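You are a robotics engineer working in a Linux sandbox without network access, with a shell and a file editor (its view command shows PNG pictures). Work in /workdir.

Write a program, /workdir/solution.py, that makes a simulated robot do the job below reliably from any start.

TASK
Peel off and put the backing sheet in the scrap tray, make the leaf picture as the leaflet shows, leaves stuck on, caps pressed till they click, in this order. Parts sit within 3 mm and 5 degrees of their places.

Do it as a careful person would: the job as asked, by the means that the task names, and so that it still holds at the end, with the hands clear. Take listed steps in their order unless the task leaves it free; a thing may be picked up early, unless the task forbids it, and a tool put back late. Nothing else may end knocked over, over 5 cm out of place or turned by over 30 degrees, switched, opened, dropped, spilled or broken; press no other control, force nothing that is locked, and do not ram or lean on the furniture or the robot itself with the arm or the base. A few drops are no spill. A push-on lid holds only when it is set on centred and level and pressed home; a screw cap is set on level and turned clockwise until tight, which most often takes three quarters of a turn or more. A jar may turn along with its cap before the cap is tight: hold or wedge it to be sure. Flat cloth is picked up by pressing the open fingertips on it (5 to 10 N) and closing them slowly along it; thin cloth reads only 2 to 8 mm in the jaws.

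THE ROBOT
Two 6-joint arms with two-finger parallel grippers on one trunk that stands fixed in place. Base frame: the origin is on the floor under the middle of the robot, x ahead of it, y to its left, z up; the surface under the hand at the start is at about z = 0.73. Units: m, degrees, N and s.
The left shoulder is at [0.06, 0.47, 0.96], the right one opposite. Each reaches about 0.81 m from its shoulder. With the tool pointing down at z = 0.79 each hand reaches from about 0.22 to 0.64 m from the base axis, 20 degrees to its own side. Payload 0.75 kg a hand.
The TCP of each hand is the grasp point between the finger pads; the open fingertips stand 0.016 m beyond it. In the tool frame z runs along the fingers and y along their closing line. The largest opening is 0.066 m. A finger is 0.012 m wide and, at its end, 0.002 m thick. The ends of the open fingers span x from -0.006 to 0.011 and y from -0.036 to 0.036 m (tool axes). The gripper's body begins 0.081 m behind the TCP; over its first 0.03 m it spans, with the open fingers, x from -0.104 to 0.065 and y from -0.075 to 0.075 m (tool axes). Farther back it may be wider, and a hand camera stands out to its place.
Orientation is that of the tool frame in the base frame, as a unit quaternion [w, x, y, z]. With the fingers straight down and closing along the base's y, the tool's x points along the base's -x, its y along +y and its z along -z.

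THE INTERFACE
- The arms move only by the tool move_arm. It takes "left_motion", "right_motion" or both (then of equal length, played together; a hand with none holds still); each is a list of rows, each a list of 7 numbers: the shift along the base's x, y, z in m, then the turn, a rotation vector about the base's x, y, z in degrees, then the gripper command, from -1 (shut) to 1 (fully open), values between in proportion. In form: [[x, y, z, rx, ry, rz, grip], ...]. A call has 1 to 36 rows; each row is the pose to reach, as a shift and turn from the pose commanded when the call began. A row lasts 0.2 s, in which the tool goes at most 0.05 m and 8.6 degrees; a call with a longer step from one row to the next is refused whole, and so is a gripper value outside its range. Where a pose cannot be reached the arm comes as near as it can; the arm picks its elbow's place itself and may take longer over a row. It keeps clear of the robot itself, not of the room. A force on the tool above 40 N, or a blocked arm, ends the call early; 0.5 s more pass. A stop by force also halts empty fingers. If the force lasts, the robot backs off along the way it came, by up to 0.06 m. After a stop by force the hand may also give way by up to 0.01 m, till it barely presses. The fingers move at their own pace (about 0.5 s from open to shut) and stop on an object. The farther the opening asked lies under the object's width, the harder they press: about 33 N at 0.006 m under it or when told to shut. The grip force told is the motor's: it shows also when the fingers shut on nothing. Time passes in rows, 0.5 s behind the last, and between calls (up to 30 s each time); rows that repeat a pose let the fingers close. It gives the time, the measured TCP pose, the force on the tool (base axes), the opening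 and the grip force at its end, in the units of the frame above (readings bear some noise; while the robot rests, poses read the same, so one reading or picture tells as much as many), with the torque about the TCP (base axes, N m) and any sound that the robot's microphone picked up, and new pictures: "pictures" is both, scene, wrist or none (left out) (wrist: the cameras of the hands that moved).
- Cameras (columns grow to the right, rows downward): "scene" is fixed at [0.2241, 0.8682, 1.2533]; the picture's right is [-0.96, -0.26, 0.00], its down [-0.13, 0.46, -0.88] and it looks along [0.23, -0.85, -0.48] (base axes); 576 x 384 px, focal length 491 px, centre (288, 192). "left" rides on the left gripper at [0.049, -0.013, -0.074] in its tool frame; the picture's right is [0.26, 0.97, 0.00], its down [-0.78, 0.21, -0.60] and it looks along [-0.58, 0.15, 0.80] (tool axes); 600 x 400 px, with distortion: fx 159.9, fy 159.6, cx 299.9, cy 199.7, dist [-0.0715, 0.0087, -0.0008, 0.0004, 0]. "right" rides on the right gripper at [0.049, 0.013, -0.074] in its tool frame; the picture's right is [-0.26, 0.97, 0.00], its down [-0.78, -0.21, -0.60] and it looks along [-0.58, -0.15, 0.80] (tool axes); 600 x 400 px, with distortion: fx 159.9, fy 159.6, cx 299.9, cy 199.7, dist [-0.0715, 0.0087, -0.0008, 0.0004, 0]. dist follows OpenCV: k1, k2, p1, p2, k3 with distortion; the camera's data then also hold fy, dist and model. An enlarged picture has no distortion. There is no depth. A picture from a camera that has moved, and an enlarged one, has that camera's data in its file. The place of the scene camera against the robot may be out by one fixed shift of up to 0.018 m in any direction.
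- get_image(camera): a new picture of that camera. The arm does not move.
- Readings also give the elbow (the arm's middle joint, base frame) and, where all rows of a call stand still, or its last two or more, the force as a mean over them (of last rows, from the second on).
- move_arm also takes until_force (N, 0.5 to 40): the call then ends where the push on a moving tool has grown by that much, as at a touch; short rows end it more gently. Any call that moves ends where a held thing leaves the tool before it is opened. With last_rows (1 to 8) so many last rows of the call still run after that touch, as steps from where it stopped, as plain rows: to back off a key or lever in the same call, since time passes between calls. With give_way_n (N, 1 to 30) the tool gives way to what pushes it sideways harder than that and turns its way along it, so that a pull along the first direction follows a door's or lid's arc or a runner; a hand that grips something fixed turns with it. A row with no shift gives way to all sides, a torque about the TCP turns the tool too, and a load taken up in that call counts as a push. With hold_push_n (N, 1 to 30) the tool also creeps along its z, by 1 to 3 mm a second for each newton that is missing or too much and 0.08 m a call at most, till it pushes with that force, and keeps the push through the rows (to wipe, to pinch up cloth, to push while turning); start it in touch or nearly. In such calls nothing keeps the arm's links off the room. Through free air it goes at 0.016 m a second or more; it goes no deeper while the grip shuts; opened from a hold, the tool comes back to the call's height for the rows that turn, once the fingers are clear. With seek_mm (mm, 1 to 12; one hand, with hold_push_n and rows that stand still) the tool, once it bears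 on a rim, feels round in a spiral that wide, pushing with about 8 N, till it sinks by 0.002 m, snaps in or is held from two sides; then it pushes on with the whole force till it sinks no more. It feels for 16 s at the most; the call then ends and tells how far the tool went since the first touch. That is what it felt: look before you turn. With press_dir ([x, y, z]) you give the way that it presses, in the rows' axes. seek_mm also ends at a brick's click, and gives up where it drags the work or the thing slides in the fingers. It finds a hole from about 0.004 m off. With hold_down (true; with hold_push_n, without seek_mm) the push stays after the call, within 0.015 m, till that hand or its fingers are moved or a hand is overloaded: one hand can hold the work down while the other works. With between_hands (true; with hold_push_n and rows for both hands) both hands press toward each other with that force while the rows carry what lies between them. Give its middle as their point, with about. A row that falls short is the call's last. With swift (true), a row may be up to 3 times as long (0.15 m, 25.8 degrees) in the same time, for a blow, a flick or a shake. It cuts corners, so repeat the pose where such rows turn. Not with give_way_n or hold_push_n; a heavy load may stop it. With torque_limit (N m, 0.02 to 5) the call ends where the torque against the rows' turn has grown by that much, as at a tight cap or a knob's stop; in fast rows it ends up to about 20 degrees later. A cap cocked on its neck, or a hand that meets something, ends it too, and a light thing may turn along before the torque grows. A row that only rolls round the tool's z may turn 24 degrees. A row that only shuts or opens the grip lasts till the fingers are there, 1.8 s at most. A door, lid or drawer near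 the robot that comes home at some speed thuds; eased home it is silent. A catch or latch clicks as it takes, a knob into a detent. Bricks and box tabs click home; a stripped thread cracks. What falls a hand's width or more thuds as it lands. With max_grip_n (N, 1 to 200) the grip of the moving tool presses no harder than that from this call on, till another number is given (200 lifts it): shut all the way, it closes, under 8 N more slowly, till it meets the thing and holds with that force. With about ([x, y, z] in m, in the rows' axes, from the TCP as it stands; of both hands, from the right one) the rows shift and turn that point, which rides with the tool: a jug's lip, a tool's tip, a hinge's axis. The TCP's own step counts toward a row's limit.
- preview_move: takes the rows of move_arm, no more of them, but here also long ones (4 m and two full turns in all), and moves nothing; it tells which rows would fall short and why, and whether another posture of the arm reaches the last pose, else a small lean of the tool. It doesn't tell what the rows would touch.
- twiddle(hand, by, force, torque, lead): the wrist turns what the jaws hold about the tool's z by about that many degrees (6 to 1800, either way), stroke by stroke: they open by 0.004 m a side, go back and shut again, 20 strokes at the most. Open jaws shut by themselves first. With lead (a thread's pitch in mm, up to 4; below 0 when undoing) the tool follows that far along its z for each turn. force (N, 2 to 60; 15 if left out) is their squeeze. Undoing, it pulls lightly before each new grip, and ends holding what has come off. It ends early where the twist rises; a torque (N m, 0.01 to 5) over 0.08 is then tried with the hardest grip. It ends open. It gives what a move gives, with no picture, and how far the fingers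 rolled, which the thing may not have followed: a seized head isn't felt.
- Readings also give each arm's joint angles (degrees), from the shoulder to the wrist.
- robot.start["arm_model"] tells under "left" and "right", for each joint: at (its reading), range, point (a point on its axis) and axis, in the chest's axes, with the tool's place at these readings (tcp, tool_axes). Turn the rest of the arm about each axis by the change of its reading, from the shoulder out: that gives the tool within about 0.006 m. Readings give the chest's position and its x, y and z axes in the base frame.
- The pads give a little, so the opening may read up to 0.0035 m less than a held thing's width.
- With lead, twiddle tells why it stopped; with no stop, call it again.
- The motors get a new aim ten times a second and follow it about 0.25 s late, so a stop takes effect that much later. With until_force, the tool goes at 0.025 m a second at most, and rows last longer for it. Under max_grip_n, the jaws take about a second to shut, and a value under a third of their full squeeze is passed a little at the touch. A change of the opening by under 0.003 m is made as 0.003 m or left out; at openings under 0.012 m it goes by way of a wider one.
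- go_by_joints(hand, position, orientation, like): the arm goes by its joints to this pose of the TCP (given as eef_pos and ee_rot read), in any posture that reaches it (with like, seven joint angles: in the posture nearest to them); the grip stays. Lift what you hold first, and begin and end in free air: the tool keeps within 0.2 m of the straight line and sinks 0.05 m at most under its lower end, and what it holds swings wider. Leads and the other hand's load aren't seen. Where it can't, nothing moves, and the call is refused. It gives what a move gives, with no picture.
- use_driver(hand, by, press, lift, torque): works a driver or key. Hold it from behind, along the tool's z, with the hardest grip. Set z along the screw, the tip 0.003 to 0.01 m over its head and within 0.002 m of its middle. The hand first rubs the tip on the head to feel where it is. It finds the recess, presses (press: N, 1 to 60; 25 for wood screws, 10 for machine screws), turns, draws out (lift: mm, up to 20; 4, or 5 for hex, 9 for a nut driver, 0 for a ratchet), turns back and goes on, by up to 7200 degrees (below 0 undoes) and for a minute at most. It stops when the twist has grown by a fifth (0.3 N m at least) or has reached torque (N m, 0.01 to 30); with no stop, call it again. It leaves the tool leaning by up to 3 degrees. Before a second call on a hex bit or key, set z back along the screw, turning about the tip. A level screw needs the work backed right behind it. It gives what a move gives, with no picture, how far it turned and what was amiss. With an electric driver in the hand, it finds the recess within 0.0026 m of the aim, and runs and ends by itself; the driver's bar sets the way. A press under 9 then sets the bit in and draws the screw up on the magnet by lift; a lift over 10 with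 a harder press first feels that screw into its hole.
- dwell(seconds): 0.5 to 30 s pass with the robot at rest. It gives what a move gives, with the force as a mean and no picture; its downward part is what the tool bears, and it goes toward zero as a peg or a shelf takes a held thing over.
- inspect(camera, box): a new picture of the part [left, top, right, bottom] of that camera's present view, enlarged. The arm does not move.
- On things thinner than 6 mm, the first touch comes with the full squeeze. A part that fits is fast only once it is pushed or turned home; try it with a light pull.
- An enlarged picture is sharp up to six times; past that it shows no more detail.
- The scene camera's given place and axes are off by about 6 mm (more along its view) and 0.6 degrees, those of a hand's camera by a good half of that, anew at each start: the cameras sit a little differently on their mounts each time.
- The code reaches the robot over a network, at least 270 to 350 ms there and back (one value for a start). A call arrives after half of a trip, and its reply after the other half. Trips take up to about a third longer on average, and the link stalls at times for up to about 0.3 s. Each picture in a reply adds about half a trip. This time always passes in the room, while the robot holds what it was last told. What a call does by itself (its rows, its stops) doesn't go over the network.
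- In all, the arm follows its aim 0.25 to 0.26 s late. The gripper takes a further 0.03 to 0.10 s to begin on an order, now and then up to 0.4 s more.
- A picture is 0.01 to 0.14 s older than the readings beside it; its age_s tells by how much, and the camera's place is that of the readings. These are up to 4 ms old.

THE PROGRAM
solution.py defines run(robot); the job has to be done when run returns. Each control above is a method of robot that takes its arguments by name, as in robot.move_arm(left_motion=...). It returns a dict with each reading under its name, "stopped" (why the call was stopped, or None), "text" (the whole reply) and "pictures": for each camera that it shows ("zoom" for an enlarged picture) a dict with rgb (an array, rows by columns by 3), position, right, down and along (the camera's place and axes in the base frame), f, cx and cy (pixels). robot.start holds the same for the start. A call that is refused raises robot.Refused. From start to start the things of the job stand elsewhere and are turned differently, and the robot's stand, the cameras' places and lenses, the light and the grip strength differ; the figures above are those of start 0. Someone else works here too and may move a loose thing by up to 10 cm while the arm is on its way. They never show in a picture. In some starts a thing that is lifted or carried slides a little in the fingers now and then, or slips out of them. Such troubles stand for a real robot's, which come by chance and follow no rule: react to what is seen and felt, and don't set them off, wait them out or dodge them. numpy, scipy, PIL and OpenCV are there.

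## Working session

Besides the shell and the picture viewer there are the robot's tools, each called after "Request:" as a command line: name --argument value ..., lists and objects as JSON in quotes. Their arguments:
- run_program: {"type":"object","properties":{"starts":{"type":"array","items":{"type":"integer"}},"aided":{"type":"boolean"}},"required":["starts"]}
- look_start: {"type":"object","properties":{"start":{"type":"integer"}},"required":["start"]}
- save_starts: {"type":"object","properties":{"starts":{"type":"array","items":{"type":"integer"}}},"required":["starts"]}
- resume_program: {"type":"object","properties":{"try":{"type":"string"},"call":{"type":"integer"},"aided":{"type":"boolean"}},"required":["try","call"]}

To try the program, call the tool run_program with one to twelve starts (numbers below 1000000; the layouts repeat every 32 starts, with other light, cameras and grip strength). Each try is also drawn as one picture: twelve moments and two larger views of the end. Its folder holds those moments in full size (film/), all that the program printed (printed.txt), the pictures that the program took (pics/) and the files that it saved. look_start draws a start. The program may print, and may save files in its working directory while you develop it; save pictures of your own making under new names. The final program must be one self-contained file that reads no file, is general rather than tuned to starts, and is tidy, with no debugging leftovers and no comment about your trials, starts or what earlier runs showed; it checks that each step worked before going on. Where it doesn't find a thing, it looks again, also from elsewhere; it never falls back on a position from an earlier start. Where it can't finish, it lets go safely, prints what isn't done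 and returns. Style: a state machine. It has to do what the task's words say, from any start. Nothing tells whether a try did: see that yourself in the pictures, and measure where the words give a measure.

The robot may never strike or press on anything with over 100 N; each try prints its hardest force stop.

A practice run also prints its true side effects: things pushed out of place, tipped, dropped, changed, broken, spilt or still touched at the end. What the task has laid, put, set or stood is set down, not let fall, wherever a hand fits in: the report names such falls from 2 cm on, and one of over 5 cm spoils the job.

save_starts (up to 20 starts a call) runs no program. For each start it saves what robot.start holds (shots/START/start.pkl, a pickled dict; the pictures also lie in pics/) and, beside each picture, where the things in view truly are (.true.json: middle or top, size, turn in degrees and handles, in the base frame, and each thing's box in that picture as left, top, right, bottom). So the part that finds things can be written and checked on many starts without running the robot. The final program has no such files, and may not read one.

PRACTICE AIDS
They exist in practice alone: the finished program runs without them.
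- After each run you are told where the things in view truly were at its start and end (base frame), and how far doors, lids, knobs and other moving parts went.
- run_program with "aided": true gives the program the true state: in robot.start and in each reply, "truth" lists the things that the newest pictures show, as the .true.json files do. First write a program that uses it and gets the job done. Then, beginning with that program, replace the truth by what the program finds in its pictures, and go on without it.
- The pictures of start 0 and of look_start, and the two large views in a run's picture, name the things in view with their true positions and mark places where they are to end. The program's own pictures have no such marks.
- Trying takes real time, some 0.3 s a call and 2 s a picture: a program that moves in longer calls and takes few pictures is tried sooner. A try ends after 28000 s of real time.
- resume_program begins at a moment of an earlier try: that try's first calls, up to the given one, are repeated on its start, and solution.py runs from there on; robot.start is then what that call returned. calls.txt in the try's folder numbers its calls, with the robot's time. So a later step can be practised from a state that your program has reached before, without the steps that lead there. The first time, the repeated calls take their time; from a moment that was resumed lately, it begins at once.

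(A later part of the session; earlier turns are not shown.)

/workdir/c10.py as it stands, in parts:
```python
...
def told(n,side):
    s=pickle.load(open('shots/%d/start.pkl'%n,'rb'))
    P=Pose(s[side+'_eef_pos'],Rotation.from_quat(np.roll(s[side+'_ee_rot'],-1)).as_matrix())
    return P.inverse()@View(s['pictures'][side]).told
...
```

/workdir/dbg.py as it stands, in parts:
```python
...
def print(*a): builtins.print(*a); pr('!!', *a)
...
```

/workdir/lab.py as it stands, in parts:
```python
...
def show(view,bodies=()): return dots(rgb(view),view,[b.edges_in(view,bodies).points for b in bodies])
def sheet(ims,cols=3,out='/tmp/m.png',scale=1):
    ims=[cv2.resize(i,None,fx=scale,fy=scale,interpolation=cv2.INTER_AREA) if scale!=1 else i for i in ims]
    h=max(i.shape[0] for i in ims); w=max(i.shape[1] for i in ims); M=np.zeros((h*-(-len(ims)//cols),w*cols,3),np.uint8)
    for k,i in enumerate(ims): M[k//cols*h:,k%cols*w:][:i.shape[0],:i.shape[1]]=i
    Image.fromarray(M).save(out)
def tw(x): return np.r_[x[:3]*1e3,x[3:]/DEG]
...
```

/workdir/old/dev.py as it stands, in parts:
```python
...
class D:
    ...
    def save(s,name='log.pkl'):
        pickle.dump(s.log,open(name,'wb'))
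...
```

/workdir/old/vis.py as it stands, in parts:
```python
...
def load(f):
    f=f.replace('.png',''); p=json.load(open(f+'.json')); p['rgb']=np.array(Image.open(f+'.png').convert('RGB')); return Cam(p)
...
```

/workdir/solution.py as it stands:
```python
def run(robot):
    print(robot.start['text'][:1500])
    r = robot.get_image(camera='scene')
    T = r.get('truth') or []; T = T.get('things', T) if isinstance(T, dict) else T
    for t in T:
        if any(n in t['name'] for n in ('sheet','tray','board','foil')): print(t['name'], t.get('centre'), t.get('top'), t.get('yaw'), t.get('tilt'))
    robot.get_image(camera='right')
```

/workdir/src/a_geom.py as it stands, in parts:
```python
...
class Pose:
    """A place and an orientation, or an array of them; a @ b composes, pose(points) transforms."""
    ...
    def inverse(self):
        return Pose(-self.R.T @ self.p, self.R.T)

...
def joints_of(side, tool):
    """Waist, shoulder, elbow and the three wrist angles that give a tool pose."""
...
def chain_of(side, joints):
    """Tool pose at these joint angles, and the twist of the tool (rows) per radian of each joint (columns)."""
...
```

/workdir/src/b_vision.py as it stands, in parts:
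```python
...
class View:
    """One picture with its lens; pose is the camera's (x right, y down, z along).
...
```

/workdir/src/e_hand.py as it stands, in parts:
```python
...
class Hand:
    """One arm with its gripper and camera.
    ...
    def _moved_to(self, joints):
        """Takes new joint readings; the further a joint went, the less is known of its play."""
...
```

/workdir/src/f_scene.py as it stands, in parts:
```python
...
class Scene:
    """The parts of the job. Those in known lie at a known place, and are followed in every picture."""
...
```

View /tmp/m.png

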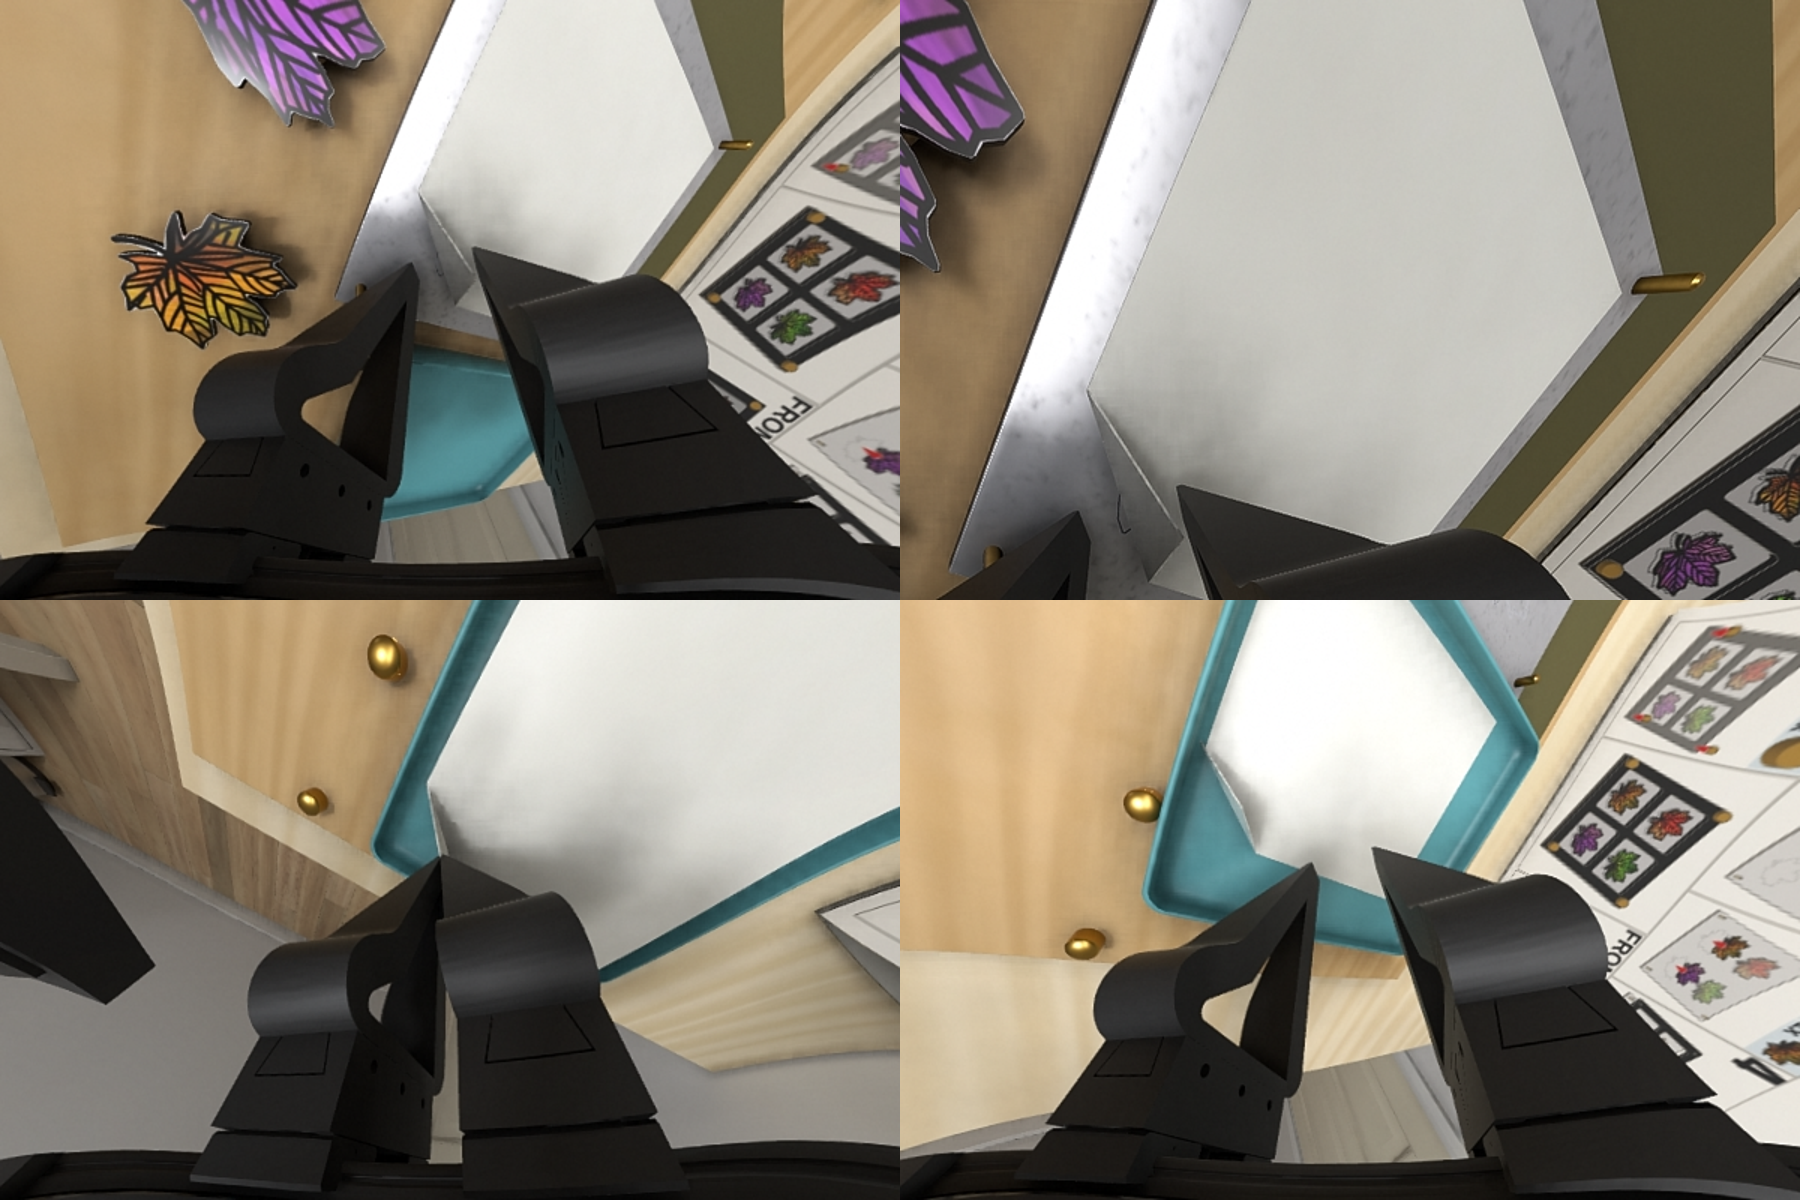

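Request:
resume_program --try "050_start182" --call 83 --aided true

```text
start 182: the program ran to its end; ended at 128 s after 2 calls; force stops 0; side effects: panel backing is still touched; picture: runs/052_start182/film.png
truly, at the start (base frame, m): backing sheet middle [0.51, 0.122, 0.761], turned -90.0 degrees; scrap tray top [0.51, -0.123, 0.743], turned -90.0 degrees; inked leaf middle [0.34, 0.167, 0.75], turned -102.0 degrees; inked leaf middle [0.34, 0.257, 0.75], turned -75.0 degrees; inked leaf middle [0.34, -0.013, 0.75], turned -82.0 degrees; inked leaf middle [0.34, 0.077, 0.75], turned -110.0 degrees; window frame middle [0.51, 0.372, 0.743], turned -88.0 degrees; corner cap middle [0.296, 0.396, 0.745], turned -67.0 degrees; corner cap middle [0.262, 0.379, 0.736], turned 6.0 degrees; corner cap middle [0.384, -0.134, 0.745], turned -118.0 degrees; corner cap middle [0.365, -0.219, 0.745], turned 19.0 degrees; scrap tray middle [0.51, -0.123, 0.749], turned -90.0 degrees; picture work board middle [0.45, 0.122, 0.738], turned -90.0 degrees; foil panel middle [0.51, 0.122, 0.751], turned -90.0 degrees
truly, at the end (base frame, m): backing sheet middle [0.506, -0.126, 0.758], turned -90.0 degrees; scrap tray top [0.51, -0.123, 0.743], turned -90.0 degrees; inked leaf middle [0.34, 0.167, 0.75], turned -102.0 degrees; inked leaf middle [0.34, 0.257, 0.75], turned -75.0 degrees; inked leaf middle [0.34, -0.013, 0.75], turned -82.0 degrees; inked leaf middle [0.34, 0.077, 0.75], turned -110.0 degrees; window frame middle [0.51, 0.372, 0.743], turned -88.0 degrees; corner cap middle [0.296, 0.396, 0.745], turned -67.0 degrees; corner cap middle [0.262, 0.379, 0.736], turned 6.0 degrees; corner cap middle [0.384, -0.134, 0.745],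 turned -118.0 degrees; corner cap middle [0.365, -0.219, 0.745], turned 19.0 degrees; scrap tray middle [0.51, -0.123, 0.749], turned -90.0 degrees; foil panel middle [0.47, 0.082, 0.751], turned -90.0 degrees; picture work board middle [0.45, 0.122, 0.738], turned -90.0 degrees; leaf pane middle [0.446, 0.608, 0.739], turned 0.0 degrees; leaf pane middle [0.444, 0.692, 0.739], turned -94.0 degrees
time_s: 126.8
left_eef_pos: [0.2606, 0.4372, 0.9811]
left_ee_rot: [-0.02, -0.033, 0.999, 0.018]
left_contact_force: [-1.1, -1.3, 0.0]
left_ft_torque: [-0.02, -0.04, -0.01]
left_finger_gap: 0.0661
left_grasp_force: 0.0
left_joint angles: [10.7, -26.0, 0.0, 130.5, -1.5, 78.2, 14.9]
left_elbow: [-0.017, 0.485, 1.256]
right_eef_pos: [0.46, -0.1826, 0.7798]
right_ee_rot: [-0.02, 0.406, 0.91, -0.088]
right_contact_force: [-11.7, -7.8, 8.3]
right_ft_torque: [0.13, -0.08, 0.06]
right_finger_gap: 0.0
right_grasp_force: 28.9
right_joint angles: [36.9, 47.7, 0.0, 70.5, -3.0, 71.7, 86.1]
right_elbow: [0.2701, -0.3128, 1.118]
right joints allow a turn about the tool's z of: [80.0, -260.0]
chest position: [0.0, -0.0001, 0.96]
chest axes: [[1.0, 0.0, 0.0002], [0.0, 1.0, 0.0], [-0.0002, 0.0, 1.0]]
backing sheet [0.506, -0.126, 0.758] None -90.0 0
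scrap tray None [0.51, -0.123, 0.743] -90.0 None
scrap tray [0.51, -0.123, 0.749] None -90.0 0
foil panel [0.47, 0.082, 0.751] None -90.0 0
picture work board [0.45, 0.122, 0.738] None -90.0 0
```

Request:
resume_program --try "050_start182" --call 87 --aided true

```text
start 182: the program ran to its end; ended at 133 s after 2 calls; force stops 0; side effects: panel backing is still touched; picture: runs/053_start182/film.png
truly, at the start (base frame, m): backing sheet middle [0.51, 0.122, 0.761], turned -90.0 degrees; scrap tray top [0.51, -0.123, 0.743], turned -90.0 degrees; inked leaf middle [0.34, 0.167, 0.75], turned -102.0 degrees; inked leaf middle [0.34, 0.257, 0.75], turned -75.0 degrees; inked leaf middle [0.34, -0.013, 0.75], turned -82.0 degrees; inked leaf middle [0.34, 0.077, 0.75], turned -110.0 degrees; window frame middle [0.51, 0.372, 0.743], turned -88.0 degrees; corner cap middle [0.296, 0.396, 0.745], turned -67.0 degrees; corner cap middle [0.262, 0.379, 0.736], turned 6.0 degrees; corner cap middle [0.384, -0.134, 0.745], turned -118.0 degrees; corner cap middle [0.365, -0.219, 0.745], turned 19.0 degrees; scrap tray middle [0.51, -0.123, 0.749], turned -90.0 degrees; picture work board middle [0.45, 0.122, 0.738], turned -90.0 degrees; foil panel middle [0.51, 0.122, 0.751], turned -90.0 degrees
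truly, at the end (base frame, m): backing sheet middle [0.508, -0.125, 0.773], turned -90.0 degrees; scrap tray top [0.51, -0.123, 0.743], turned -90.0 degrees; inked leaf middle [0.34, 0.167, 0.75], turned -102.0 degrees; inked leaf middle [0.34, 0.257, 0.75], turned -75.0 degrees; inked leaf middle [0.34, -0.013, 0.75], turned -82.0 degrees; inked leaf middle [0.34, 0.077, 0.75], turned -110.0 degrees; window frame middle [0.51, 0.372, 0.743], turned -88.0 degrees; corner cap middle [0.296, 0.396, 0.745], turned -67.0 degrees; corner cap middle [0.262, 0.379, 0.736], turned 6.0 degrees; corner cap middle [0.384, -0.134, 0.745], turned -118.0 degrees; corner cap middle [0.365, -0.219, 0.745], turned 19.0 degrees; scrap tray middle [0.51, -0.123, 0.749], turned -90.0 degrees; foil panel middle [0.47, 0.082, 0.751], turned -90.0 degrees; picture work board middle [0.45, 0.122, 0.738], turned -90.0 degrees; leaf pane middle [0.446, 0.608, 0.739], turned 0.0 degrees; leaf pane middle [0.552, 0.596, 0.739], turned 144.0 degrees
time_s: 131.6
left_eef_pos: [0.2606, 0.4372, 0.9811]
left_ee_rot: [-0.02, -0.033, 0.999, 0.018]
left_contact_force: [-1.1, -1.3, 0.0]
left_ft_torque: [-0.02, -0.04, -0.01]
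left_finger_gap: 0.0661
left_grasp_force: 0.0
left_joint angles: [10.7, -26.0, 0.0, 130.5, -1.5, 78.2, 14.9]
left_elbow: [-0.017, 0.485, 1.256]
right_eef_pos: [0.4616, -0.1816, 0.7936]
right_ee_rot: [-0.018, 0.407, 0.909, -0.087]
right_contact_force: [6.6, 5.5, -6.4]
right_ft_torque: [0.08, 0.07, -0.01]
right_finger_gap: 0.0
right_grasp_force: 28.9
right_joint angles: [36.9, 46.6, 0.0, 69.7, -3.2, 73.5, 86.3]
right_elbow: [0.2671, -0.3138, 1.123]
right joints allow a turn about the tool's z of: [80.0, -260.0]
chest position: [0.0001, -0.0001, 0.96]
chest axes: [[1.0, 0.0, 0.0], [0.0, 1.0, 0.0], [0.0, 0.0, 1.0]]
backing sheet [0.508, -0.125, 0.772] None -90.0 1
scrap tray None [0.51, -0.123, 0.743] -90.0 None
scrap tray [0.51, -0.123, 0.749] None -90.0 0
foil panel [0.47, 0.082, 0.751] None -90.0 0
picture work board [0.45, 0.122, 0.738] None -90.0 0
```

Request:
save_starts --starts '[182,199]'

```text
shots/182: start.pkl, pics/000_scene.true.json, pics/000_right.true.json, pics/000_left.true.json
shots/199: start.pkl, pics/000_scene.true.json, pics/000_right.true.json, pics/000_left.true.json
```

```bash
cd /workdir; cat lab.py; cat runs/050_start182/pics/101_right.json; cat runs/050_start182/pics/095_zoom.json; cat src/f_scene.py | sed -n '1,75p;140,239p'
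```

```text
import glob,pickle,json,time
for _f in sorted(glob.glob('/workdir/src/[a-y]_*.py')): exec(compile(open(_f).read(),_f,'exec'))
from PIL import Image
np.set_printoptions(precision=2,suppress=True,linewidth=200)
COL=[(255,0,255),(0,255,0),(255,255,0),(0,255,255),(255,0,0)]*9
def dots(im,view,pts):
    for p,col in zip(pts,COL):
        uv=view.project(p)
        for u in uv[view.shows(uv)]: cv2.circle(im,(int(u[0]*8+.5),int(u[1]*8+.5)),6,col,-1,cv2.LINE_AA,3)
    return im
def rgb(v): return np.ascontiguousarray(v.colour[...,:3].astype(np.uint8))
def show(view,bodies=()): return dots(rgb(view),view,[b.edges_in(view,bodies).points for b in bodies])
def sheet(ims,cols=3,out='/tmp/m.png',scale=1):
    ims=[cv2.resize(i,None,fx=scale,fy=scale,interpolation=cv2.INTER_AREA) if scale!=1 else i for i in ims]
    h=max(i.shape[0] for i in ims); w=max(i.shape[1] for i in ims); M=np.zeros((h*-(-len(ims)//cols),w*cols,3),np.uint8)
    for k,i in enumerate(ims): M[k//cols*h:,k%cols*w:][:i.shape[0],:i.shape[1]]=i
    Image.fromarray(M).save(out)
def tw(x): return np.r_[x[:3]*1e3,x[3:]/DEG]
def loadview(rec):
    tag,d,pts=rec
    im=d['rgb'] if d['rgb'].ndim==3 else cv2.imdecode(d['rgb'],1)
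    v=View(dict(rgb=im,f=1,cx=0,cy=0,right=[1,0,0],down=[0,1,0],along=[0,0,1],position=[0,0,0]))
    v.focal,v.centre,v.dist=d['focal'],d['centre'],d['dist']; v.pose=Pose(d['p'],d['R'])
    h=d['hidden']; v.hidden=cv2.imdecode(h,0) if h[1]==80 else np.unpackbits(h)[:v.size.prod()].reshape(v.size[::-1]); v.tag=tag; v.pts=pts; v.d=d; return v
def records(run):
    out=[]; f=open(run+'/views.pkl','rb')
    while True:
        try: r=pickle.load(f)
        except EOFError: return out
        out+= r if isinstance(r,list) else [r]
def drawn(v,hid=False,dot=True):
    im=rgb(v)
    if hid: cv2.drawContours(im,cv2.findContours(v.hidden,cv2.RETR_LIST,cv2.CHAIN_APPROX_SIMPLE)[0],-1,(0,120,255))
    if dot: dots(im,v,v.pts)
    cv2.putText(im,str(v.tag),(4,14),0,.5,(0,0,0),3); cv2.putText(im,str(v.tag),(4,14),0,.5,(255,255,255),1)
    return im
def scene_of(v):
    S=Scene(); z=spread_of(); pools={}
    for b in [S.mat,S.panel,S.sheet,S.tray,S.frame]+S.leaves+S.pins+S.caps: pools.setdefault(b.name,[]).append(b)
    for name,p,R,based in v.d['bodies']:
        b=pools[name].pop(0); S.note(b,Pose(p,R),z,S.panel if based else None)
    for p in (S.board,S.stands): p.put(S.mat.pose@p.place,z)
    return S
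{"position": [0.4419, -0.1288, 0.8729], "right": [0.879, 0.4445, -0.1729], "down": [0.4408, -0.6185, 0.6505], "along": [0.1823, -0.648, -0.7395], "f": 159.9, "cx": 299.9, "cy": 199.7, "fy": 159.6, "dist": [-0.0715, 0.0087, -0.0008, 0.0004, 0], "model": "radial", "age_s": 0.096}{"position": [0.3741, 0.0466, 0.8417], "right": [0.8444, 0.4221, 0.3297], "down": [0.225, -0.8381, 0.4969], "along": [0.4861, -0.3454, -0.8027], "f": 260.8, "cx": 160.1, "cy": 377.5, "age_s": 0.099}# ---------------------------------------------------------------- what lies where

def snapshot(things):
    return [(thing, dict(vars(thing))) for thing in things]


def restore(states):
    for thing, state in states:
        vars(thing).update(state)


def best_of(things, trials):
    """Runs each trial from the same state of the things, and keeps the state after the one that scores highest."""
    start, results = snapshot(things), []
    for trial in trials:
        restore(start)
        results.append((trial(), snapshot(things)))
    score, states = max(results, key=lambda result: result[0], default=(0, start))
    restore(states)
    return score


def match_of(parts, unseen=0.0):
    """The share of their edges in sight that the last fit found; a few edges count for little."""
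    in_sight = sum(part.in_sight for part in parts)
    return (sum(part.support for part in parts) + unseen * max(60 - in_sight, 0)) / max(in_sight, 60)


class Scene:
    """The parts of the job. Those in known lie at a known place, and are followed in every picture."""

    def __init__(self):
        self.mat, self.board, self.stands = Mat(), Board(), Stands()
        self.panel, self.sheet, self.tray, self.frame = Panel(), Sheet(), Tray(), Frame()
        self.leaves = [Leaf(*row) for row in DESIGN]
        self.pins, self.caps = [Pin(corner) for corner in CORNERS], [Cap() for _ in CORNERS]
        self.known, self.failed_reaches = [], []

    def note(self, part, pose, spread, base=None):
        part.put(pose, spread, base)
        if part not in self.known:
            self.known.append(part)

    def forget(self, part):
        if part in self.known:
            self.known.remove(part)

    def doubt(self, part):
        """Has a loose part looked for anew; one on the panel is found with the panel."""
        if part.base is None:
            self.forget(part)

    def loose(self, parts):
        return [part for part in parts if part.base is None]

    @property
    def on_panel(self):
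        """The panel and all that rides on it."""
        return [part for part in self.known if self.panel in (part, part.base)]

    def obstacles(self, but=None):
        """All that stands up from the table, other than this part and what rides on it."""
        return [part for part in (self.board, self.stands, *self.known) if but is None or but not in (part, part.base)]

    def floor(self, points, margin=0.0, but=None):
        """The height of the highest thing within the margin of each point."""
        heights = [np.where(part.distance(points) < margin, part.top, TABLE_Z) for part in self.obstacles(but)]
        if self.tray in self.known:
            heights.append(np.where(self.tray.contains(points), self.tray.top - self.tray.depth, TABLE_Z))
        return np.max(heights, 0)

    def crowding(self, tools, part):
        """0 where the open fingers have room round the part, 1 where they would touch something else.

        It is in between where a reach with much the same tilt has failed."""
        """Looks for the mat with the panel on it, and ties the frame of the scene to it."""
        view, mat, panel = hand.picture(), self.mat, self.panel

        def fit(guess):
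            mat.put(guess.levelled(MAT_Z), lying(0.03, 4 * DEG))
            panel.put(guess.levelled(MAT_Z + panel.thick), lying(0.002, 1 * DEG), mat)
            hand.fit([view], [mat, panel], tries=40)
            return (mat.match + panel.match) / 2 * (min(mat.in_sight, panel.in_sight) > 45)

        guesses = search(view, [mat, panel], np.array([0.53, 0, MAT_Z + 0.003]), 0.25)
        if best_of([hand, view, mat, panel], [lambda: 0.45] + [partial(fit, guess) for guess in guesses]) <= 0.45:
            return False
        self.note(mat, mat.pose, spread_of())
        for part in (self.board, self.stands):
            part.put(mat.pose @ part.place, spread_of())
        self.note(panel, panel.pose, lying(0.003, 1.5 * DEG))
        for pin in self.pins:
            self.note(pin, panel.pose @ pin.place, lying(0.0002, 0), panel)
        self.note(self.sheet, panel.pose, spread_of(), panel)
        return True

    def find_panel(self, view):
        """Checks that the panel, with all that rides on it, matches the view; if not, looks for it nearby."""
        panel, before, riders = self.panel, self.panel.pose, self.on_panel
        if match_of(riders, unseen=0.7) > 0.3:
            return True

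        def fit(guess):
            panel.put(guess.levelled(before.p[2]), lying(0.005, 3 * DEG))
            panel.pose = panel.nearest_to(before)
            fit_edges([view], riders)
            return match_of(riders)

        top = self.frame if self.frame.base else panel
        guesses = search(view, [top], top.pose.p, 0.13)
        return best_of(riders, [lambda: 0.45] + [partial(fit, guess) for guess in guesses]) > 0.45

    def find(self, hand, part, view, centre, half, hints=()):
        """Looks for the part in the view, within half of the centre, and notes how it lies."""
        self.forget(part)
        eye = view.pose.p
        for guess in [*part.guesses(view, centre, half), *hints]:
            if not self.on_table(guess.p) or self._taken(part, eye, guess.p):
                continue
            large = part.half * view.focal[0] / length(guess.p - eye) > 35 or part.half > 0.05
            close = view if large else hand.zoom(guess.p + CORNERS * (part.half + 0.008))
            stances = self._stances(part, eye, guess, hints)
            trials = [partial(self._fit_stance, part, close, *stance) for stance in stances]
            if best_of([part], [lambda: part.least_match] + trials) > part.least_match:
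                self.note(part, part.pose, part.spread)
                return True
        return False

    def _stances(self, part, eye, guess, hints):
        """The ways in which the part may rest where it seems to show. A lean that was seen before counts as likely."""
        for seed in [guess] + [hint for hint in hints if 0.002 < length(hint.p - guess.p) < 0.012]:
            for axes, height, spread, oddness in part.stances(seed):
                yield from ((Pose(point, axes), height, spread, oddness) for point in self._rests(eye, seed.p, height))
        if part in (self.frame, *self.leaves):
            spread = spread_of((0.003, 0.003, 0), (3 * DEG, 3 * DEG, 4 * DEG))
            yield from ((pose, 0, spread, 0.05) for pose in self._leanings(part, eye, guess))
            yield from ((hint, 0, spread / 2, -0.1) for hint in hints if hint.lean > 3 * DEG)

    def _taken(self, part, eye, point):
        """Whether another small part is known to lie on the line of sight to the point."""
        return any(length(crossing(point[None], eye, other.pose.p[2]) - other.pose.p[:2]) < max(other.half, 0.012)
                   for other in self.known if other.half < 0.05 and other.half * 4 > part.half)

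    def _rests(self, eye, point, height):
        """The points on a line of sight that lie at this height over something, or nearly over it."""
        levels = np.unique(np.round(self.floor(point + lattice(*[np.arange(-0.03, 0.031, 0.003)] * 2)), 3))
        points = eye + times((levels + height - eye[2]) / (point[2] - eye[2]), point - eye)
        return points[np.abs(self.floor(points[:, None] + CORNERS * 0.004) - levels[:, None]).min(1) < 0.001]

    def _leanings(self, part, eye, guess):
        """The poses on a line of sight in which a flat part lies across other things.

        It rests on the lowest plane that clears them all; near an edge it may tip either way."""
        poses = {}
        for lever in (0 * UP, *CORNERS * 0.003):
            pose = guess
            for _ in range(3):
                points = pose(part.underside)
                terms = np.c_[(points - pose.p)[:, :2], np.ones(len(points))]
                plane = linprog(lever + UP, -terms, -self.floor(points), bounds=(None, None)).x
                normal, z = unit(UP - plane * [1, 1, 0]), plane[2] + part.thick
                pose = Pose((*crossing(guess.p[None], eye, z)[0], z), turn(np.cross(UP, normal)) @ turn(UP * guess.yaw))
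            if pose.lean > 2 * DEG or z > self.floor(pose.p) + part.thick + 0.002:
                poses[tuple(np.round(normal * 10))] = pose
        return poses.values()

    def _fit_stance(self, part, view, pose, height, spread, oddness):
        """The part may seem a little nearer or farther than it is; where its height is given, it ends at that."""
        sight = unit(pose.p - view.pose.p)
        part.put(pose, np.c_[spread, np.r_[0.003 * sight, 0, 0, 0]])
        fit_edges([view], [part], screens=self.known, tries=6)
        score = part.support / max(part.in_sight, 36) + part.evidence(view) - oddness
        if not spread[2].any():
            part.put(part.pose.shifted(sight * (pose.p[2] - part.pose.p[2]) / sight[2]), spread * 0.3)
        return score - part.misfit(self.floor, pose.p[2] - height)
```

```bash
cd /workdir; cat > rp.py <<'P'
# approximate offline replay of a final-build run from its saved pictures
import sys,os
from lab import *
RUN=sorted(glob.glob('runs/'+sys.argv[1]))[0]; STOP=int(sys.argv[2]); start=pickle.load(open('shots/%s/start.pkl'%RUN.split('start')[1],'rb'))
files=[f[:-4] for f in sorted(glob.glob(RUN+'/pics/*.png')) if not os.path.basename(f).startswith('000')]
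def pic(f):
    d=json.load(open(f+'.json')); d['rgb']=np.array(Image.open(f+'.png').convert('RGB')); return d
def readpose(r,s): return Pose(r[s+'_eef_pos'],Rotation.from_quat(np.roll(r[s+'_ee_rot'],-1)).as_matrix())
MOUNT={s:readpose(start,s).inverse()@View(start['pictures'][s]).told for s in SHOULDER}
class Done(Exception): pass
class Fake:
    class Refused(Exception): pass
    start=start; i=0; last=''
    def nxt(self,kind):
        f=files[self.i]; n=os.path.basename(f)
        if int(n.split('_')[0])>STOP: raise Done
        assert n.endswith(kind),(n,kind); self.i+=1; self.last=n; return pic(f)
    def inspect(self,camera,box): return dict(text='',pictures=dict(zoom=self.nxt('zoom')))
    def dwell(self,seconds): return dict(text='')
R=Fake()
def drive(self,path,trust,loads=0.0,pictures=None):
    if pictures:
        p=R.nxt(self.side); self._moved_to(joints_of(self.side,View(p).told@MOUNT[self.side].inverse()))
        pose=chain_of(self.side,self.joints)[0]; self.link.readings[self.side+'_eef_pos']=pose.p; self.link.readings[self.side+'_ee_rot']=np.roll(Rotation.from_matrix(pose.R).as_quat(),1)
        return dict(pictures={self.side:p})
    self._moved_to(path[-1])
    h=JOB.worker.handled
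    self.link.readings[self.side+'_finger_gap']=self.opening or (0 if h is None or h is JOB.scene.sheet else dict(pin=0.003,frame=0.007,cap=0.013).get(h.name,0.05))
Hand._drive=drive
VIEWS=[]
_look=Scene.look
def look(self,hand,*a):
    p0=hand.pose; views=_look(self,hand,*a); B=self.known+([hand.held] if hand.held else [])
    for v in views: VIEWS.append((R.last,show(v,B)))
    print(R.last,hand.side[0],'corr',tw(hand.pose-p0),'z',np.round(1e3*(hand.pose.p[2]-chain_of(hand.side,hand.joints)[0].p[2]),1),' '.join('%s%.2f/%d'%(b.name[:3],b.match,b.in_sight) for b in B if b.in_sight>5)); return views
Scene.look=look
_fol=Scene._follow
def fol(self,hand,views,screens,doubt):
    p0=hand.pose; s=_fol(self,hand,views,screens,doubt)
    print('     follow',doubt,'%.0f'%s,tw(hand.pose-p0),' '.join('%s%.2f/%d'%(b.name[:3],b.match,b.in_sight) for b in self.known if b.in_sight>5)) if 'v' in sys.argv[3:] else 0; return s
Scene._follow=fol
JOB=Job(R)
try: JOB.run()
except Done: pass
sheet([v for _,v in VIEWS[-4:]],2,scale=1.4)
P
python rp.py 050_start182 101 v 2>&1 | cut -c1-220 | tail -32
```

```text
     follow 0 422 [1.29 0.83 1.1  0.1  0.02 0.01] mat0.92/247 pan0.90/217
     follow 0.4 422 [1.31 0.79 1.12 0.11 0.03 0.02] mat0.92/247 pan0.90/217
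010_zoom r corr [1.27 0.81 0.88 0.08 0.04 0.02] z 3.3 mat0.92/247 pan0.90/217
     follow 0 509 [ 4.37  6.55  0.17 -0.3   0.08 -0.07] mat0.89/185 pan0.84/157 scr0.88/132 fra0.90/108
014_zoom r corr [ 4.74  5.58 -2.64 -0.94 -0.3   0.18] z 2.5 mat0.89/185 pan0.84/157 scr0.88/132 fra0.90/108
     follow 0 186 [-2.22  1.43 -1.37 -0.06 -0.16  0.51] mat0.83/37 pan0.38/43 scr0.79/141 fra0.34/7 ora0.41/58
020_zoom r corr [-3.07  2.42  7.47  1.01  0.58  0.55] z 2.2 mat0.83/37 pan0.38/43 scr0.79/141 fra0.34/7 ora0.41/58
     follow 0 914 [20.62 -6.72  2.51 -2.8  -0.52 -3.67] mat0.93/306 pan0.92/272 scr0.54/117 fra0.90/280 ora0.52/56 pur0.59/55
     follow 0.4 915 [20.62 -6.73  2.51 -2.8  -0.52 -3.67] mat0.93/306 pan0.92/272 scr0.55/117 fra0.90/279 ora0.52/56 pur0.61/56
036_zoom l corr [23.27 -7.27 -2.38 -2.68 -0.13 -3.72] z 2.5 mat0.93/306 pan0.92/272 scr0.54/117 fra0.90/280 ora0.52/56 pur0.59/55
     follow 0 604 [ 1.65  5.23 -1.06 -0.36  0.38 -0.54] mat0.85/158 pan0.74/105 fra0.78/328 ora0.56/116 pur0.61/113
040_zoom l corr [ 0.7   6.02  3.26 -1.16  0.11 -0.53] z 2.2 mat0.85/158 pan0.74/105 fra0.78/328 ora0.56/116 pur0.61/113
     follow 0 551 [ 2.66 -0.06  0.73  0.08 -0.37 -0.01] mat0.84/97 pan0.89/97 scr0.35/14 fra0.79/400 red0.62/17 gre0.58/88
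045_zoom l corr [ 1.92 -0.06  4.37  0.39 -0.88 -0.23] z 1.7 mat0.84/97 pan0.89/97 scr0.35/14 fra0.79/400 red0.62/17 gre0.58/88
     follow 0 358 [ 1.19 -1.56  0.18 -0.1  -0.34 -0.34] mat0.82/86 pan0.70/70 pin0.57/43 scr0.60/63 fra0.77/78 ora0.63/10 pur0.71/55 red0.58/66 gre0.65/49
056_zoom r corr [ -7.77  -1.84 -15.    -0.1    0.19   1.15] z 2.6 mat0.82/86 pan0.70/70 pin0.57/43 scr0.60/63 fra0.77/78 ora0.63/10 pur0.71/55 red0.58/66 gre0.65/49
     follow 0 343 [ 0.31  0.48  0.23  0.08 -0.03  0.03] mat0.93/83 pan0.82/64 pin0.59/45 scr0.67/60 fra0.72/93 pur0.77/45 red0.58/47 gre0.56/29
061_zoom r corr [-0.97 -0.36 -0.29  0.08 -0.4   0.27] z 2.6 mat0.93/83 pan0.82/64 pin0.59/45 scr0.67/60 fra0.72/93 pur0.77/45 red0.58/47 gre0.56/29
     follow 0 272 [ 0.02  0.13 -0.01 -0.01 -0.    0.03] mat0.85/71 pan0.66/44 pin0.59/46 scr0.65/52 fra0.57/91 ora0.46/6 pur0.75/46 red0.52/39 gre0.48/20
066_zoom r corr [-0.61 -0.56 -1.59 -0.4   0.    0.25] z 2.5 mat0.85/71 pan0.66/44 pin0.59/46 scr0.65/52 fra0.57/91 ora0.46/6 pur0.75/46 red0.52/39 gre0.48/20
     follow 0 465 [ 0.03  0.07  0.46  0.01  0.06 -0.03] mat0.81/24 pan0.93/99 scr0.93/106 fra0.85/82 ora0.67/51 pur0.76/85 red0.67/68 gre0.70/59
075_right r corr [ 6.3   5.91  5.34  0.85  0.45 -1.24] z 2.8 mat0.81/24 pan0.93/99 scr0.93/106 fra0.85/82 ora0.67/51 pur0.76/85 red0.67/68 gre0.70/59
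     follow 0 487 [-0.03 -0.11  0.    0.07  0.3  -0.05] mat0.93/103 pan0.92/199 scr0.92/51 ora0.66/136 pur0.62/107
082_zoom r corr [ 1.04 -1.56  0.18 -0.83  0.21 -0.69] z 3.3 mat0.93/103 pan0.92/199 scr0.92/51 ora0.66/136 pur0.62/107
     follow 0 404 [-0.37 -0.09  0.11 -0.03  0.07  0.02] mat0.93/99 pan0.93/167 scr0.95/36 ora0.70/93 pur0.63/86
090_zoom r corr [-1.23 -0.12 -0.15  0.    0.2  -0.12] z 3.4 mat0.93/99 pan0.93/167 scr0.95/36 ora0.70/93 pur0.63/86
     follow 0 355 [-0.36  0.04  0.02  0.02  0.05  0.01] mat0.95/92 pan0.93/151 scr0.92/39 ora0.62/83 pur0.58/68
095_zoom r corr [-0.13 -0.03 -0.36  0.07 -0.08 -0.25] z 3.3 mat0.95/92 pan0.93/151 scr0.92/39 ora0.62/83 pur0.58/68
     follow 0 58 [-1.95 -0.01  0.19 -0.04  0.33 -0.01] scr0.99/29 cap0.92/32
101_right r corr [-3.78 -0.15  1.6   0.06  0.61  0.48] z 2.8 scr0.99/29 cap0.92/32
```

```bash
cd /workdir; ls runs/050_start199/pics | grep png | tail -52 | tr '\n' ' '; python - <<'P'
from PIL import Image
import glob,json
R='runs/050_start199/pics/'
fs=[f for f in sorted(glob.glob(R+'*.png'))][-14:-2]
S=Image.new('RGB',(2000,1000))
for i,f in enumerate(fs):
    S.paste(Image.open(f).convert('RGB').resize((500,333)),((i%4)*500,(i//4)*333))
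S.save('/tmp/m.png'); print([f[-13:] for f in fs])
P
sed -n '/^class Part/,/^class Mat/p;/^class Panel/,/^class Sheet/p' src/d_parts.py
```

```text
578_left.png 579_zoom.png 598_left.png 599_zoom.png 616_left.png 617_zoom.png 622_right.png 624_zoom.png 626_right.png 627_zoom.png 630_right.png 631_zoom.png 638_right.png 639_zoom.png 648_right.png 649_zoom.png 656_right.png 657_zoom.png 662_right.png 663_zoom.png 679_right.png 680_zoom.png 683_right.png 684_zoom.png 690_left.png 691_zoom.png 693_left.png 694_zoom.png 698_left.png 699_zoom.png 702_left.png 703_zoom.png 706_left.png 707_zoom.png 711_left.png 712_zoom.png 715_left.png 717_zoom.png 720_left.png 721_zoom.png 725_left.png 726_zoom.png 729_left.png 730_zoom.png 732_left.png 733_zoom.png 738_right.png 739_zoom.png 741_right.png 742_zoom.png 743_right.png 744_zoom.png ['/720_left.png', '/721_zoom.png', '/725_left.png', '/726_zoom.png', '/729_left.png', '/730_zoom.png', '/732_left.png', '/733_zoom.png', '738_right.png', '/739_zoom.png', '741_right.png', '/742_zoom.png']
class Part(Body):
    """A flat thing. Its origin is the middle of its top; wall is how much of its sides shows.

    It is taken at one of its holds, tool poses in its own frame, with the fingers open by gap; slack is
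    how far it may shift in them, and play how far on its base."""

    name, thick, wall, symmetry, least_match = "", 0.0, 0.0, np.pi / 2, 0.42
    holds, hold_costs, gap, slack, play = None, None, OPENING, spread_of(0.001, 2 * DEG), spread_of()

    def clearance(self, xy):
        """Distance of points, in its own frame, from its outline; below zero inside."""
        return np.abs(xy).max(-1) - self.half

    def distance(self, points):
        """How far the points lie beside it."""
        return self.clearance(((points - self.pose.p) @ self.pose.R)[..., :2])

    @property
    def top(self):
        return self.pose.p[2]

    def silhouette(self, eye):
        edges = self.outline
        facing = ((eye - edges.points) * edges.outward).sum(1) > 0
        points = edges.points - times(self.wall * facing, UP)
        clear = [self.clearance(crossing(points + 0.0007 * edges.outward, eye, -depth)) > 0
                 for depth in (0, self.wall / 2, self.wall)]
        return Edges(points, edges.tangents, edges.outward)[np.all(clear, 0)]

    def covers(self, points, eye):
        points, eye = self.pose.inverse()(points), self.pose.inverse()(eye)
        return np.any([(points[:, 2] < z + 0.001) & (self.clearance(crossing(points, eye, z)) < 0.003)
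                       for z in (0, -self.thick / 2, -self.thick)], 0) & (self.thick > 0)

    def surroundings(self, margin=0.005):
        """The corners of a level square round it."""
        return self.pose.p + CORNERS * (self.half + margin)

    def close_ups(self, eye):
        """The sets of points to be enlarged while it is held over its place."""
        return [self.surroundings(0.006)]

    def alike(self, pose):
        """The poses that look the same as this one."""
        return pose[..., None] @ Pose.flat(0 * UP, np.arange(0, 2 * np.pi - 1e-6, self.symmetry))

    def nearest_to(self, pose):
        """Its pose, turned to the look-alike that is nearest to the given one."""
        spin = (self.pose.inverse() @ pose).yaw
        return self.pose @ Pose.flat(0 * UP, spin - wrap(spin, self.symmetry))

    def guesses(self, view, centre, half):
        """Poses near the centre at which it seems to show."""
        return search(view, [self], np.r_[centre[:2], BOARD_Z + 0.003 + self.thick], half)

    def stances(self, guess):
        """The ways it may rest: axes, height of its origin over the floor, spread, and how unusual that is."""
        return [(turn(UP * guess.yaw), self.thick, lying(0.003 + self.half / 30, 4 * DEG), 0.0),
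                (guess.R, self.thick + 0.004, spread_of(0.004, (0.004 / self.half, 0.004 / self.half, 4 * DEG)), 0.12)]

    def evidence(self, view):
        """How much the view speaks for or against its present stance, apart from its outline."""
        return 0.0

    @property
    def underside(self):
        run = np.arange(-self.half, self.half, 0.003)
        points = lattice(run, run, -self.thick)
        return points[self.clearance(points[..., :2]) < -0.001]

    def misfit(self, floor, level):
        """How badly its stance on this level suits the heights of the floor: it can't reach into it, or float."""
        points = self.pose(self.underside)
        rise = floor(points) - points[:, 2]
        return min(3 * np.mean(rise > 0.0025), 0.4) + 0.1 * (rise.max() < -0.002)

    def gripped(self, hold):
        """Its pose in the tool frame, once the fingers have shut on it."""
        return hold


class Board(Part):
    """The work board; it lies at a fixed place round its mat."""

    place = Pose((-0.06, 0, BOARD_Z - MAT_Z))

    def clearance(self, xy):
        return (np.abs(xy) - [0.175, 0.36]).max(-1)


class Stands(Part):
    """The board's row of four low stands for the leaves."""

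    place = Pose((-0.17, 0, 0.747 - MAT_Z))

    def clearance(self, xy):
        return np.hypot(xy[..., 0], np.abs(np.abs(xy[..., 1]) - 0.09) - 0.045) - 0.011


class Mat(Part):
class Panel(Part):
    name, half, thick = "panel", 0.092, 0.006
    contrast = np.array([[0.4, 0.0, -1.0, 0.0]])

    def __init__(self):
        super().__init__(outline=square_edges(self.half, 0.003))


class Sheet(Part):
```

View /tmp/m.png

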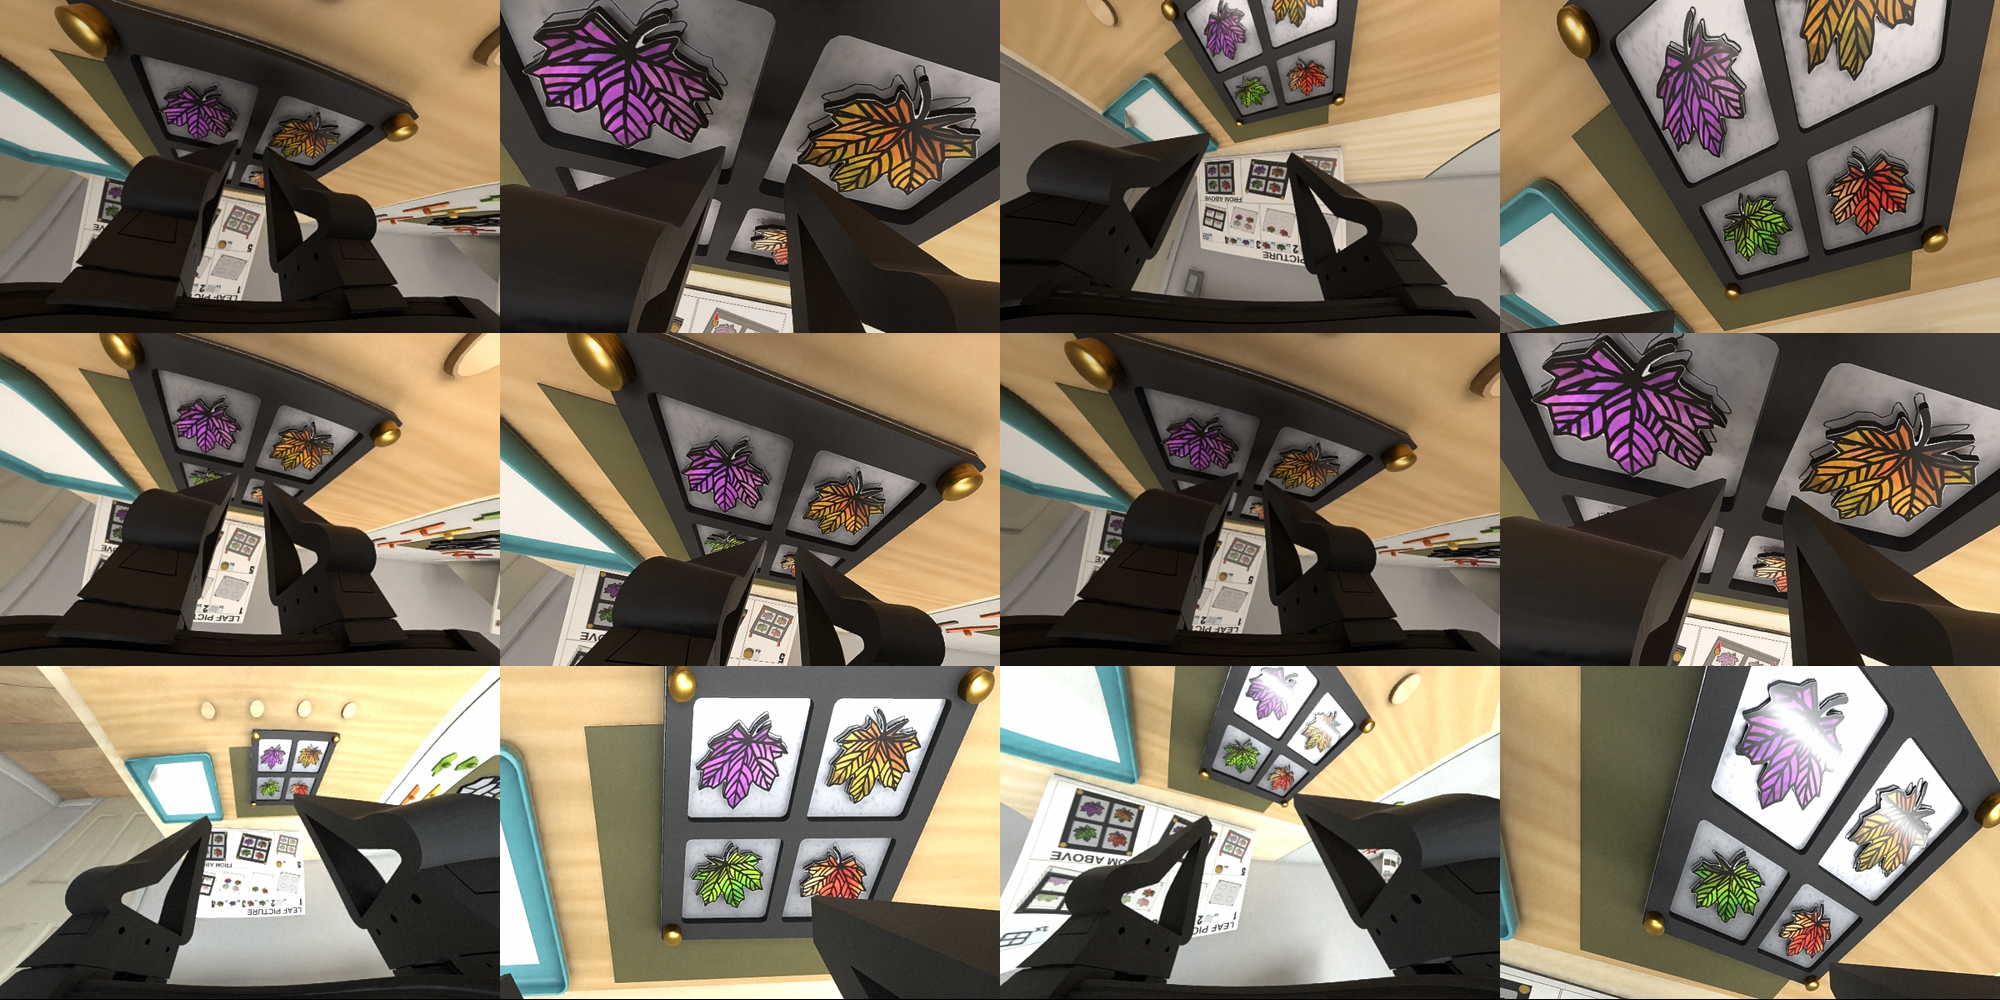

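```bash
cd /workdir; timeout 560 python rp.py 050_start199 800 > /tmp/rp199.txt 2>&1; cut -c1-200 /tmp/rp199.txt | tail -12; wc -l /tmp/rp199.txt
```

```text
  File "/workdir/src/f_scene.py", line 90, in look
    views = [hand.picture()] + [hand.zoom(points) for points in focus]
             ~~~~~~~~~~~~^^
  File "/workdir/src/e_hand.py", line 204, in picture
    self.wide = View(self._drive([self.joints], 0, pictures="wrist")["pictures"][self.side])
                     ~~~~~~~~~~~^^^^^^^^^^^^^^^^^^^^^^^^^^^^^^^^^^^^
  File "/workdir/rp.py", line 23, in drive
    p=R.nxt(self.side); self._moved_to(joints_of(self.side,View(p).told@MOUNT[self.side].inverse()))
  File "/workdir/rp.py", line 17, in nxt
    assert n.endswith(kind),(n,kind); self.i+=1; self.last=n; return pic(f)
           ~~~~~~~~~~^^^^^^
AssertionError: ('282_left', 'right')
78 /tmp/rp199.txt
```

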